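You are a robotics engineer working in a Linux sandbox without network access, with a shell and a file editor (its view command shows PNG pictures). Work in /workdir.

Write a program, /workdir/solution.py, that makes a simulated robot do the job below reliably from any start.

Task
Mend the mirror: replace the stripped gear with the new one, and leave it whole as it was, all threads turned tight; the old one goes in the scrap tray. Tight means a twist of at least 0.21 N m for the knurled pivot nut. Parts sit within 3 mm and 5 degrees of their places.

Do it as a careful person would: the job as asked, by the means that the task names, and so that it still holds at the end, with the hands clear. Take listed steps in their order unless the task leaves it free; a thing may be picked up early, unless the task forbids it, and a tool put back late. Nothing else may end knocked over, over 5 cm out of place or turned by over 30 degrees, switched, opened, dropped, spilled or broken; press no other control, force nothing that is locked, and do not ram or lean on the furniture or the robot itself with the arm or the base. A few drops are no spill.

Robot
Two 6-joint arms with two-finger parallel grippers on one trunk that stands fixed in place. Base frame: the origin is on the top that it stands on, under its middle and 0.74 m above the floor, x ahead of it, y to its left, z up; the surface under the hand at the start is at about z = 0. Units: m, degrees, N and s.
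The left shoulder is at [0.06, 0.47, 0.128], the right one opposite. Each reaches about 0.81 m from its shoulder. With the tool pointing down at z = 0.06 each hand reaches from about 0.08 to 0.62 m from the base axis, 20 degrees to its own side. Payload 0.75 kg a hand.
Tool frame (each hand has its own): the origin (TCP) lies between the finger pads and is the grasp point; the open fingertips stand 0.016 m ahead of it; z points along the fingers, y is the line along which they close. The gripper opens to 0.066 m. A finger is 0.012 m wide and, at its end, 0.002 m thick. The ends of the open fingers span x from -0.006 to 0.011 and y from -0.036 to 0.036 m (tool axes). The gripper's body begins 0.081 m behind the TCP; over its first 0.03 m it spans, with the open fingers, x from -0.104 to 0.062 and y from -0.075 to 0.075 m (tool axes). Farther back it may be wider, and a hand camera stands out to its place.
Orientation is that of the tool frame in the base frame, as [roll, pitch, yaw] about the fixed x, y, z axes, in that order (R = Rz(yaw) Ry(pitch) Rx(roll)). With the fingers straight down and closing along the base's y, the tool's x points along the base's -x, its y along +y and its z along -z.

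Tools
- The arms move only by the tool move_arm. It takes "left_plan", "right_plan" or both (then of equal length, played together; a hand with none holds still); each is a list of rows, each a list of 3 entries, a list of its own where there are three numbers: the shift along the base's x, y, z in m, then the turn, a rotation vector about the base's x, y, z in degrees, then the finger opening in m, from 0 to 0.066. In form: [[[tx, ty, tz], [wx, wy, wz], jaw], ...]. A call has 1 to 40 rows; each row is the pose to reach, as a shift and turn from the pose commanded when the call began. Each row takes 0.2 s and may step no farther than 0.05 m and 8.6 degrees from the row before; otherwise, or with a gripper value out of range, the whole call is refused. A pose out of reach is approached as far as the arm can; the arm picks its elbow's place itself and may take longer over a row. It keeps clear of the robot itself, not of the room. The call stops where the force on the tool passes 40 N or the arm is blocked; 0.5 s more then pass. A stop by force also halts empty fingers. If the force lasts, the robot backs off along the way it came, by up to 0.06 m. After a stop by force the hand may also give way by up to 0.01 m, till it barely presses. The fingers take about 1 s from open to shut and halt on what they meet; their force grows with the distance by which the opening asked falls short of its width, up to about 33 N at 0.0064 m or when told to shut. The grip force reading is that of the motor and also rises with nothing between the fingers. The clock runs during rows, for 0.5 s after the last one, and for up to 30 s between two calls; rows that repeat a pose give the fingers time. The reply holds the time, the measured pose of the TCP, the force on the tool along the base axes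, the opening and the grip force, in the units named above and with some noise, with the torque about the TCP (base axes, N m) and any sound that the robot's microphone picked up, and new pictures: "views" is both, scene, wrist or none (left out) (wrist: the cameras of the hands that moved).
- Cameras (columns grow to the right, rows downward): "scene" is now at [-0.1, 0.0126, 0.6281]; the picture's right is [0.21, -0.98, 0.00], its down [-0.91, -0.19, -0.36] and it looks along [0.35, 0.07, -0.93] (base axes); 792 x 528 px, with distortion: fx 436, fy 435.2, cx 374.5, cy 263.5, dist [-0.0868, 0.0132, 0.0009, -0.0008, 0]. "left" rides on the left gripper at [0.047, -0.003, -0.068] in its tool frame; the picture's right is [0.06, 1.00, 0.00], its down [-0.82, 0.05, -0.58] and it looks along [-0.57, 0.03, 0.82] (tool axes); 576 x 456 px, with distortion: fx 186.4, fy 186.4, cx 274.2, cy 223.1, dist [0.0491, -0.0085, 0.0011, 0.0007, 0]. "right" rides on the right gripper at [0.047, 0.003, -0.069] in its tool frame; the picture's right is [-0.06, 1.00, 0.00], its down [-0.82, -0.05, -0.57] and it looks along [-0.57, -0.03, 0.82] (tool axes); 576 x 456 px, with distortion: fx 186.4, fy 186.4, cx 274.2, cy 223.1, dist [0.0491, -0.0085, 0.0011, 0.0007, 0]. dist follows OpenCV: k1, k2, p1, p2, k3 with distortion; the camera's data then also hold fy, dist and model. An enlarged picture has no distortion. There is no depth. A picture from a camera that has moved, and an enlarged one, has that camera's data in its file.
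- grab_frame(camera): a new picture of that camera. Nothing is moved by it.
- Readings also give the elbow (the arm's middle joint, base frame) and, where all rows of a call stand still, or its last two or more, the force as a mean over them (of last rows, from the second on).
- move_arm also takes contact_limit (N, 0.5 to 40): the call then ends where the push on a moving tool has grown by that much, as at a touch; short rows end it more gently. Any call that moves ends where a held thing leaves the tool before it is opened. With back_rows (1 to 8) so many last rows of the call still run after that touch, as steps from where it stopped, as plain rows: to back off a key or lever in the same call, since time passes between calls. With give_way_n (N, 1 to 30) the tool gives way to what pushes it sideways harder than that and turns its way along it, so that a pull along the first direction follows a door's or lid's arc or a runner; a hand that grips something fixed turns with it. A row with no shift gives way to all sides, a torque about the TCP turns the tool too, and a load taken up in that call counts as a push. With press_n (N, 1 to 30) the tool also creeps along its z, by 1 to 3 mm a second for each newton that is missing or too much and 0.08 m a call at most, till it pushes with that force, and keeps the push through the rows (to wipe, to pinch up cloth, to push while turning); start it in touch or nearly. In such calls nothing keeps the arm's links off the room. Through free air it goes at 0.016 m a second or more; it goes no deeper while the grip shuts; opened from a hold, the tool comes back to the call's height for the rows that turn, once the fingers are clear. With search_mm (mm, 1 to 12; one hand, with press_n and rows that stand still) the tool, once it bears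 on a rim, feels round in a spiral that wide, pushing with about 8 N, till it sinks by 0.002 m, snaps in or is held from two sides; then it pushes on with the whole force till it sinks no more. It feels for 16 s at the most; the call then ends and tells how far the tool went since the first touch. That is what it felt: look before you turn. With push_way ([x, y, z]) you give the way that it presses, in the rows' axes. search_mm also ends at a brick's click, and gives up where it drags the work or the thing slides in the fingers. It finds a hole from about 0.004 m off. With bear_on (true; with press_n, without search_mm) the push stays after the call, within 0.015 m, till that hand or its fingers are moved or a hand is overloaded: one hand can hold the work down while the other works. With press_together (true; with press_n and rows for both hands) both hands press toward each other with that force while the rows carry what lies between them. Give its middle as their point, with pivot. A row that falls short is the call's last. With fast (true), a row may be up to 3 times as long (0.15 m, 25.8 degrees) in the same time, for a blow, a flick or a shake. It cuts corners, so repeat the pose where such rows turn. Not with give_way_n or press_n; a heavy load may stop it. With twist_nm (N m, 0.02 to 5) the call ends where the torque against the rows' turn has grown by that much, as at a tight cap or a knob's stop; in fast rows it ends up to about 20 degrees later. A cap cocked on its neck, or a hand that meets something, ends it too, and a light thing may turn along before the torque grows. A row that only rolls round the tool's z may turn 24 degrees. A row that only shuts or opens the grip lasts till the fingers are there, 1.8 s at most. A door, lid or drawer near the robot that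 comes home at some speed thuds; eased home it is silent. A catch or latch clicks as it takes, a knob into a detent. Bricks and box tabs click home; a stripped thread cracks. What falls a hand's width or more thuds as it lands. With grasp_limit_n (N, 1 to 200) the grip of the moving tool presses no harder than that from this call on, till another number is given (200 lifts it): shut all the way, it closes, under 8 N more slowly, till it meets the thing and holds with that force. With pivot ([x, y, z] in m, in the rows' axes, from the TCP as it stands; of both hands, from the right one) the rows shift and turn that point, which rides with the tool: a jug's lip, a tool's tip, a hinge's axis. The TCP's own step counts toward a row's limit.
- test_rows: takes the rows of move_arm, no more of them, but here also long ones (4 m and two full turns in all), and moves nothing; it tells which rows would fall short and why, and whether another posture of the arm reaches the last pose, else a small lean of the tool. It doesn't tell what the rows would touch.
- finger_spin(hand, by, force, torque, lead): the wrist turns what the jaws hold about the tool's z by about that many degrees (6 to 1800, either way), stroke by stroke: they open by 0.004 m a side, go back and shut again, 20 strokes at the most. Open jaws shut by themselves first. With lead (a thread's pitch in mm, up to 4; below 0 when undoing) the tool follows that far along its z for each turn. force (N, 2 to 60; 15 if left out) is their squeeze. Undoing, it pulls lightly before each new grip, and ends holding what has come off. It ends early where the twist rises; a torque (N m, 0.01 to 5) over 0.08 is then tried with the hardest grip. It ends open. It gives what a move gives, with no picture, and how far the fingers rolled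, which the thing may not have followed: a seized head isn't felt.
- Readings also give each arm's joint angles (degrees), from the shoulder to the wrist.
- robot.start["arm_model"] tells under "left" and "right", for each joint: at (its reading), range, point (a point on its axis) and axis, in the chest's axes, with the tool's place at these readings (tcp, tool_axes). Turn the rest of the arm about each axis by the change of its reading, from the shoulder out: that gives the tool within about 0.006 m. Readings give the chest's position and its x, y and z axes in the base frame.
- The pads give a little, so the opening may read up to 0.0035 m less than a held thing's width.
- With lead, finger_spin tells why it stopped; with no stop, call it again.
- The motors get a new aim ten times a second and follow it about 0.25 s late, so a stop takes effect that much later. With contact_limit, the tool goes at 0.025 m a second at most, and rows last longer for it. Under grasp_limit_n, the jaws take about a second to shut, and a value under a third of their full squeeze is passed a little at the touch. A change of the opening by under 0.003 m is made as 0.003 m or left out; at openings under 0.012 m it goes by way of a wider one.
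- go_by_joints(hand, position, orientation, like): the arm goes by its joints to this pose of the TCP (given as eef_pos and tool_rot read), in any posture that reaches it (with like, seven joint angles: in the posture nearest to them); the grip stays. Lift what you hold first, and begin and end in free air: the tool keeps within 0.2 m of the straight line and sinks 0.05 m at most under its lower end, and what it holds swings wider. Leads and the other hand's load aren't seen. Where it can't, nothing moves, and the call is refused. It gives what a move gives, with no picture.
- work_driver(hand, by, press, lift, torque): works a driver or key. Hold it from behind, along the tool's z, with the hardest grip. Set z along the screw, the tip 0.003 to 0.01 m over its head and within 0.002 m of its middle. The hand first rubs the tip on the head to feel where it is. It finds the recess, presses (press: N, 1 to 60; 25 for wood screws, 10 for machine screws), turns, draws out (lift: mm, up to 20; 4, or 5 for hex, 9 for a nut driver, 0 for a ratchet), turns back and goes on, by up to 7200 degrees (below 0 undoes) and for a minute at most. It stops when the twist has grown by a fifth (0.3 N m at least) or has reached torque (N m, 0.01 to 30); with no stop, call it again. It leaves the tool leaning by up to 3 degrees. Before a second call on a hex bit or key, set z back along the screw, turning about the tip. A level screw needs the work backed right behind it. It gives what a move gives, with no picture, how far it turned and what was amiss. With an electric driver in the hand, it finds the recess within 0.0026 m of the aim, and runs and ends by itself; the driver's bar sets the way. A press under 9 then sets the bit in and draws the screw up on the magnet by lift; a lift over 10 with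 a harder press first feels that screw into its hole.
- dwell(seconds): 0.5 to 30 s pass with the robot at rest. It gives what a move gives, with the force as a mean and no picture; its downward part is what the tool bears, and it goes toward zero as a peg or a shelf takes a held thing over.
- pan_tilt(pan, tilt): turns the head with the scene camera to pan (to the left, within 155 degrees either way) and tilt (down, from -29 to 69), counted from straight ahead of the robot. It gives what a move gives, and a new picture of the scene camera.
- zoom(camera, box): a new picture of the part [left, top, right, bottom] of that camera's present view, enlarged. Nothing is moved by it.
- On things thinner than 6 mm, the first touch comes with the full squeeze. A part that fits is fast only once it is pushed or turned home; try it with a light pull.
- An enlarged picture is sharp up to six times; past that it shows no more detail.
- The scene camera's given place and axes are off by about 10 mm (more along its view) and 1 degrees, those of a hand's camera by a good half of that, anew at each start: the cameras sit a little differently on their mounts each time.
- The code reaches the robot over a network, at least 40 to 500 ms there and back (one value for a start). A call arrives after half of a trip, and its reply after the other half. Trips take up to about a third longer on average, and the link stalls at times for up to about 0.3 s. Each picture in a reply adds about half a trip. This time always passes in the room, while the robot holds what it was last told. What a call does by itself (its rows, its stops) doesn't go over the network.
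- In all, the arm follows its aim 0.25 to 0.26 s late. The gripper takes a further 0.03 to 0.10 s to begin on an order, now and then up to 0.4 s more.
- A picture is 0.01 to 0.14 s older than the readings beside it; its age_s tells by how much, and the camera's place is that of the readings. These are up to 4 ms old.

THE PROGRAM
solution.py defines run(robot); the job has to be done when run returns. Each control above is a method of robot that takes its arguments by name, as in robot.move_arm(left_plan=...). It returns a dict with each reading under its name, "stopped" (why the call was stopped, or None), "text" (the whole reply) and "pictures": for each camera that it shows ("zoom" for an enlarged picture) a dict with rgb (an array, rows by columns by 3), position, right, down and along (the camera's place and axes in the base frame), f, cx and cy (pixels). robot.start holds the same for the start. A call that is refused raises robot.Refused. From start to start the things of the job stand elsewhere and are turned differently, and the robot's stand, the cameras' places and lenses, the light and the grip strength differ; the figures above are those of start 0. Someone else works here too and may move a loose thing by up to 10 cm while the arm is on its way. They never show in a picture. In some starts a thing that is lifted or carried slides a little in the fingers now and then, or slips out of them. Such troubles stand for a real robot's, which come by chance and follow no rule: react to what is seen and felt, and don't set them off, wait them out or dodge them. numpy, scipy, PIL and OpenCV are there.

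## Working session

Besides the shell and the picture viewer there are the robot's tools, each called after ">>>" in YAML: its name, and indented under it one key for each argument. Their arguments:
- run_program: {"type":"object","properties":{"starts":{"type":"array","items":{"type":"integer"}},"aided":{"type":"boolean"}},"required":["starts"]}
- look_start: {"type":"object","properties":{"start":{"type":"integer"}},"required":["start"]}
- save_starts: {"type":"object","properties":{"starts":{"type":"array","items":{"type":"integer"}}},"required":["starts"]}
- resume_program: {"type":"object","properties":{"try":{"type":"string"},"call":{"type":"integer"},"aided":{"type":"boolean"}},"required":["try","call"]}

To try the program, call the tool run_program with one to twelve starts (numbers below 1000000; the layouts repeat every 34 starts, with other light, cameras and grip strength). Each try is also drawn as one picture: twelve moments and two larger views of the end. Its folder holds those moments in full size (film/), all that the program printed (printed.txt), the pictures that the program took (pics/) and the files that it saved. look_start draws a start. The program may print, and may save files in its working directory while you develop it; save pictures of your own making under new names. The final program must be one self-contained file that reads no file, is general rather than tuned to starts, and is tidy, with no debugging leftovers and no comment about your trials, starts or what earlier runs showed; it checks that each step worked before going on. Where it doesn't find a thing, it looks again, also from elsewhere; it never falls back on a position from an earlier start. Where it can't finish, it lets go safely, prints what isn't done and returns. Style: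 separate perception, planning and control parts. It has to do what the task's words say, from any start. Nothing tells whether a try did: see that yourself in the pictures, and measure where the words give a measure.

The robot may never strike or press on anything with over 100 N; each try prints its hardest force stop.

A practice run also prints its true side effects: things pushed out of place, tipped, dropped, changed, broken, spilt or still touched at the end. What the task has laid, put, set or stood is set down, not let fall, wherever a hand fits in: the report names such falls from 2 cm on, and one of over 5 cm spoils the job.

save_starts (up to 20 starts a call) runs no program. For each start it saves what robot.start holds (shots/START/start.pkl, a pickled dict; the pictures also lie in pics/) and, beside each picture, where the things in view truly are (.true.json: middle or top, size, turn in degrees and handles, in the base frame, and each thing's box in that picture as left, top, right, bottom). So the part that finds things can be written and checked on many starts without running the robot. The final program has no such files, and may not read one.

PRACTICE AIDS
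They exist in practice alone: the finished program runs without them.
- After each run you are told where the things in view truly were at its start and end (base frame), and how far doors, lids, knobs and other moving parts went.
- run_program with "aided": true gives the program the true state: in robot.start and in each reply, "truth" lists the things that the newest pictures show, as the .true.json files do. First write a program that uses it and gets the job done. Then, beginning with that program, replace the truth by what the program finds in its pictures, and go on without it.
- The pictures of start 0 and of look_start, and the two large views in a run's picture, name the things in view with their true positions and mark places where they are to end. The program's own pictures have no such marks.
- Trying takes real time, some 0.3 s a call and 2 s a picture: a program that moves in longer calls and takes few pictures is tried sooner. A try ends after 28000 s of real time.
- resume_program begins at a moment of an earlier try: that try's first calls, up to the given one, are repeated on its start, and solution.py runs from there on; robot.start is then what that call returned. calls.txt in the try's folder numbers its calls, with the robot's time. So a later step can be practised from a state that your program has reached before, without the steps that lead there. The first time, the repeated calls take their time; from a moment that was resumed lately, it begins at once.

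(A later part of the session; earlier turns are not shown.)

>>> run_program:
  starts: [32,33,29,28,77,57,62,63,145,154,59,65]

```text
start 32: the program ran to its end; ended at 800 s after 469 calls; force stops 0; side effects: none; picture: runs/034_start32/film.png
truly, at the start (base frame, m): new gear middle [0.22, 0.371, 0.008], turned 16.0 degrees; drive cover middle [0.135, 0.185, 0.101], turned -90.0 degrees; scrap top [0.083, -0.19, 0.004], turned -116.0 degrees; leaflet middle [0.477, 0.092, 0.133], turned -71.0 degrees
truly, at the end (base frame, m): new gear middle [0.135, 0.199, 0.076], turned -96.0 degrees; drive cover middle [0.135, 0.185, 0.101], turned -90.0 degrees; stripped gear middle [0.088, -0.189, 0.012], turned 57.0 degrees; scrap top [0.083, -0.19, 0.004], turned -116.0 degrees; scrap tray middle [0.083, -0.19, 0.014], turned -116.0 degrees
The mirror is mended, and the stripped gear lies in the scrap tray.

start 33: the program ran to its end; ended at 743 s after 528 calls; force stops 0; side effects: none; picture: runs/034_start33/film.png
truly, at the start (base frame, m): new gear middle [0.172, -0.311, 0.008], turned 76.0 degrees; drive cover middle [0.165, 0.015, 0.101], turned 90.0 degrees; scrap top [0.3, 0.326, 0.004], turned 100.0 degrees; scrap tray middle [0.3, 0.326, 0.014], turned 100.0 degrees
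truly, at the end (base frame, m): drive cover middle [0.165, 0.015, 0.101], turned 90.0 degrees; stripped gear middle [0.298, 0.324, 0.012], turned 145.0 degrees; scrap top [0.3, 0.326, 0.004], turned 100.0 degrees; scrap tray middle [0.3, 0.326, 0.014], turned 100.0 degrees
The mirror is mended, and the stripped gear lies in the scrap tray.

start 29: the program ran to its end; ended at 322 s after 238 calls; force stops 0; side effects: none; picture: runs/034_start29/film.png
truly, at the start (base frame, m): new gear middle [0.034, 0.33, 0.008], turned 11.0 degrees; drive cover middle [0.135, 0.185, 0.101], turned -90.0 degrees; scrap top [0.017, -0.163, 0.004], turned -80.0 degrees; leaflet middle [0.355, 0.103, 0.133], turned -103.0 degrees
truly, at the end (base frame, m): new gear middle [0.034, 0.33, 0.008], turned 11.0 degrees; thrust ring middle [-0.031, 0.274, 0.005], turned -106.0 degrees; pivot spring middle [0.357, 0.434, 0.012], turned 59.0 degrees; knurled pivot nut middle [0.011, 0.214, 0.007], turned 155.0 degrees; drive cover middle [0.237, 0.395, 0.039], turned -17.0 degrees; stripped gear middle [-0.01, 0.154, 0.008], turned -136.0 degrees; scrap top [0.017, -0.163, 0.004], turned -80.0 degrees; leaflet middle [0.355, 0.103, 0.133], turned -103.0 degrees
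put on the new gear [180] TROUBLE the left hand is held up on its way to a part
put on the new gear [186] TROUBLE the left hand is held up on its way to a part
put on the new gear [190] TROUBLE no hand can get at the new gear
put on the new gear [199] TROUBLE no hand can get at the new gear
put on the new gear [208] TROUBLE no hand can get at the new gear
put on the new gear [217] TROUBLE no hand can get at the new gear
put on the new gear [226] TROUBLE no hand can get at the new gear
put on the new gear [235] TROUBLE no hand can get at the new gear
Stopped: no hand can get at the new gear. Not done: put on the new gear; put on the thrust ring; put on the pivot spring; put on the pivot nut; put on the drive cover; lay the stripped gear in the scrap tray; clear the hands.

start 28: the program ran to its end; ended at 886 s after 510 calls; force stops 0; side effects: none; picture: runs/034_start28/film.png
truly, at the start (base frame, m): new gear middle [0.099, 0.347, 0.008], turned -139.0 degrees; drive cover middle [0.135, 0.185, 0.101], turned -90.0 degrees; scrap top [0.073, -0.218, 0.004], turned -60.0 degrees; leaflet middle [0.39, 0.318, 0.133], turned -101.0 degrees
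truly, at the end (base frame, m): new gear middle [0.135, 0.2, 0.076], turned 163.0 degrees; drive cover middle [0.135, 0.185, 0.101], turned -90.0 degrees; stripped gear middle [0.069, -0.218, 0.012], turned 25.0 degrees; scrap top [0.073, -0.218, 0.004], turned -60.0 degrees; leaflet middle [0.39, 0.318, 0.133], turned -101.0 degrees; scrap tray middle [0.073, -0.218, 0.014], turned -60.0 degrees
The mirror is mended, and the stripped gear lies in the scrap tray.

start 77: the program ran to its end; ended at 920 s after 535 calls; force stops 0; side effects: none; picture: runs/034_start77/film.png
truly, at the start (base frame, m): new gear middle [0.202, 0.24, 0.008], turned -84.0 degrees; drive cover middle [0.135, 0.085, 0.101], turned -90.0 degrees; scrap top [0.077, -0.231, 0.004], turned -97.0 degrees; leaflet middle [0.368, 0.119, 0.133], turned -89.0 degrees; parts box middle [0.635, -0.43, 0.035], turned -85.0 degrees
truly, at the end (base frame, m): new gear middle [0.135, 0.1, 0.076], turned -50.0 degrees; drive cover middle [0.135, 0.085, 0.101], turned -90.0 degrees; stripped gear middle [0.076, -0.24, 0.012], turned -50.0 degrees; scrap top [0.077, -0.231, 0.004], turned -97.0 degrees; scrap tray middle [0.077, -0.231, 0.014], turned -97.0 degrees; leaflet middle [0.368, 0.119, 0.133], turned -89.0 degrees; parts box middle [0.635, -0.43, 0.035], turned -85.0 degrees
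The mirror is mended, and the stripped gear lies in the scrap tray.

start 57: the program ran to its end; ended at 805 s after 517 calls; force stops 0; side effects: none; picture: runs/034_start57/film.png
truly, at the start (base frame, m): new gear middle [0.236, 0.065, 0.008], turned 108.0 degrees; drive cover middle [0.135, 0.085, 0.101], turned -90.0 degrees; scrap top [0.213, -0.195, 0.004], turned -69.0 degrees; leaflet middle [0.412, 0.106, 0.133], turned -90.0 degrees; scrap tray middle [0.213, -0.195, 0.014], turned -69.0 degrees
truly, at the end (base frame, m): new gear middle [0.135, 0.1, 0.076], turned 20.0 degrees; thrust ring middle [0.135, 0.1, 0.088], turned -90.0 degrees; pivot spring middle [0.135, 0.101, 0.105], turned 175.0 degrees; knurled pivot nut middle [0.135, 0.1, 0.124], turned -88.0 degrees; drive cover middle [0.135, 0.085, 0.101], turned -90.0 degrees; stripped gear middle [0.227, -0.202, 0.012], turned -169.0 degrees; scrap top [0.213, -0.195, 0.004], turned -69.0 degrees; scrap tray middle [0.213, -0.195, 0.014], turned -69.0 degrees; leaflet middle [0.412, 0.106, 0.133], turned -90.0 degrees; parts box middle [0.635, -0.43, 0.035], turned -85.0 degrees
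put on the pivot spring [283] TROUBLE the pivot spring is not where it was
The mirror is mended, and the stripped gear lies in the scrap tray.

start 62: the program ran to its end; ended at 838 s after 548 calls; force stops 0; side effects: none; picture: runs/034_start62/film.png
truly, at the start (base frame, m): new gear middle [0.099, 0.347, 0.008], turned -139.0 degrees; drive cover middle [0.135, 0.185, 0.101], turned -90.0 degrees; scrap top [0.073, -0.218, 0.004], turned -60.0 degrees; leaflet middle [0.39, 0.318, 0.133], turned -101.0 degrees
truly, at the end (base frame, m): new gear middle [0.135, 0.2, 0.076], turned 144.0 degrees; thrust ring middle [0.135, 0.199, 0.088], turned -90.0 degrees; pivot spring middle [0.135, 0.201, 0.105], turned 87.0 degrees; knurled pivot nut middle [0.135, 0.2, 0.124], turned -179.0 degrees; drive cover middle [0.135, 0.185, 0.101], turned -90.0 degrees; stripped gear middle [0.069, -0.22, 0.012], turned -95.0 degrees; scrap top [0.073, -0.218, 0.004], turned -60.0 degrees; leaflet middle [0.39, 0.318, 0.133], turned -101.0 degrees; scrap tray middle [0.073, -0.218, 0.014], turned -60.0 degrees
put on the new gear [182] TROUBLE no hand can get at the new gear
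put on the thrust ring [279] TROUBLE the thrust ring sits askew in the fingers
The mirror is mended, and the stripped gear lies in the scrap tray.

start 63: the program ran to its end; ended at 893 s after 645 calls; force stops 0; side effects: none; picture: runs/034_start63/film.png
truly, at the start (base frame, m): new gear middle [0.034, 0.33, 0.008], turned 11.0 degrees; drive cover middle [0.135, 0.185, 0.101], turned -90.0 degrees; scrap top [0.017, -0.163, 0.004], turned -80.0 degrees; leaflet middle [0.355, 0.103, 0.133], turned -103.0 degrees
truly, at the end (base frame, m): drive cover middle [0.135, 0.185, 0.101], turned -90.0 degrees; stripped gear middle [0.027, -0.161, 0.012], turned -131.0 degrees; scrap top [0.017, -0.163, 0.004], turned -80.0 degrees; leaflet middle [0.355, 0.103, 0.133], turned -103.0 degrees
take off the thrust ring [145] TROUBLE the thrust ring slipped from the fingers
put on the new gear [190] TROUBLE the left hand is held up on its way to a part
put on the new gear [198] TROUBLE the left hand is held up on its way to a part
put on the new gear [222] TROUBLE the new gear sits askew in the fingers
put on the thrust ring [286] TROUBLE the thrust ring is not where it was
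put on the thrust ring [302] TROUBLE the thrust ring slipped from the fingers
lay the stripped gear in the scrap tray [572] TROUBLE the fingers missed the stripped gear
The mirror is mended, and the stripped gear lies in the scrap tray.

start 145: the program ran to its end; ended at 842 s after 524 calls; force stops 0; side effects: none; picture: runs/034_start145/film.png
truly, at the start (base frame, m): new gear middle [0.202, 0.24, 0.008], turned -84.0 degrees; drive cover middle [0.135, 0.085, 0.101], turned -90.0 degrees; scrap top [0.077, -0.231, 0.004], turned -97.0 degrees; leaflet middle [0.368, 0.119, 0.133], turned -89.0 degrees; parts box middle [0.635, -0.43, 0.035], turned -85.0 degrees
truly, at the end (base frame, m): new gear middle [0.135, 0.1, 0.076], turned -63.0 degrees; drive cover middle [0.135, 0.085, 0.101], turned -90.0 degrees; stripped gear middle [0.076, -0.25, 0.012], turned -124.0 degrees; scrap top [0.077, -0.231, 0.004], turned -97.0 degrees; scrap tray middle [0.077, -0.231, 0.014], turned -97.0 degrees; leaflet middle [0.368, 0.119, 0.133], turned -89.0 degrees; parts box middle [0.635, -0.43, 0.035], turned -85.0 degrees
The mirror is mended, and the stripped gear lies in the scrap tray.

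start 154: the program ran to its end; ended at 905 s after 550 calls; force stops 0; side effects: none; picture: runs/034_start154/film.png
truly, at the start (base frame, m): new gear middle [0.18, 0.366, 0.008], turned -35.0 degrees; drive cover middle [0.135, 0.085, 0.101], turned -90.0 degrees; scrap top [0.061, -0.199, 0.004], turned -108.0 degrees; leaflet middle [0.357, 0.126, 0.133], turned -83.0 degrees; parts box middle [0.635, -0.43, 0.035], turned -85.0 degrees
truly, at the end (base frame, m): knurled pivot nut middle [0.135, 0.1, 0.124], turned 94.0 degrees; drive cover middle [0.135, 0.085, 0.101], turned -90.0 degrees; stripped gear middle [0.051, -0.216, 0.012], turned -168.0 degrees; scrap top [0.061, -0.199, 0.004], turned -108.0 degrees; leaflet middle [0.357, 0.126, 0.133], turned -83.0 degrees; scrap tray middle [0.061, -0.199, 0.014], turned -108.0 degrees; parts box middle [0.635, -0.43, 0.035], turned -85.0 degrees
put on the pivot nut [313] TROUBLE the pivot nut is not where it was
The mirror is mended, and the stripped gear lies in the scrap tray.

start 59: the program ran to its end; ended at 777 s after 477 calls; force stops 0; side effects: none; picture: runs/034_start59/film.png
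truly, at the start (base frame, m): new gear middle [0.23, -0.104, 0.008], turned 128.0 degrees; drive cover middle [0.115, -0.185, 0.101], turned 90.0 degrees; scrap top [0.17, 0.202, 0.004], turned 126.0 degrees; scrap tray middle [0.17, 0.202, 0.014], turned 126.0 degrees
truly, at the end (base frame, m): drive cover middle [0.115, -0.185, 0.101], turned 90.0 degrees; stripped gear middle [0.174, 0.2, 0.012], turned -116.0 degrees; scrap top [0.17, 0.202, 0.004], turned 126.0 degrees; scrap tray middle [0.17, 0.202, 0.014], turned 126.0 degrees
The mirror is mended, and the stripped gear lies in the scrap tray.

start 65: the program ran to its end; ended at 822 s after 501 calls; force stops 0; side effects: none; picture: runs/034_start65/film.png
truly, at the start (base frame, m): new gear middle [0.22, 0.241, 0.008], turned 173.0 degrees; drive cover middle [0.135, 0.185, 0.101], turned -90.0 degrees; scrap top [0.125, -0.157, 0.004], turned -101.0 degrees; leaflet middle [0.416, 0.163, 0.133], turned -73.0 degrees
truly, at the end (base frame, m): drive cover middle [0.135, 0.185, 0.101], turned -89.0 degrees; stripped gear middle [0.125, -0.169, 0.012], turned 10.0 degrees; scrap top [0.125, -0.157, 0.004], turned -101.0 degrees; leaflet middle [0.416, 0.163, 0.133], turned -73.0 degrees; scrap tray middle [0.125, -0.157, 0.014], turned -101.0 degrees
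put on the drive cover [427] TROUBLE the drive cover is not where it was
The mirror is mended, and the stripped gear lies in the scrap tray.
```

```bash
cd /workdir && wc -l src/*.py && cat build.sh
```

```text
   320 src/a_base.py
   158 src/b_things.py
   241 src/c1_edges.py
   254 src/c2_models.py
   160 src/c3_scene.py
    62 src/d1_paths.py
   339 src/d2_plans.py
   197 src/e1_arm.py
   190 src/e2_hand.py
   164 src/f1_lookout.py
   169 src/f2_porter.py
   204 src/f3_fitter.py
   138 src/g_repair.py
  2596 total
#!/bin/sh
# usage: build.sh [extra dev files...]  -> solution.py ; without arguments the development notes are stripped
if [ $# -eq 0 ]; then cat src/*.py | grep -vE '^\s*(note|mark)\(' > solution.py; else cat src/*.py "$@" > solution.py; fi
```

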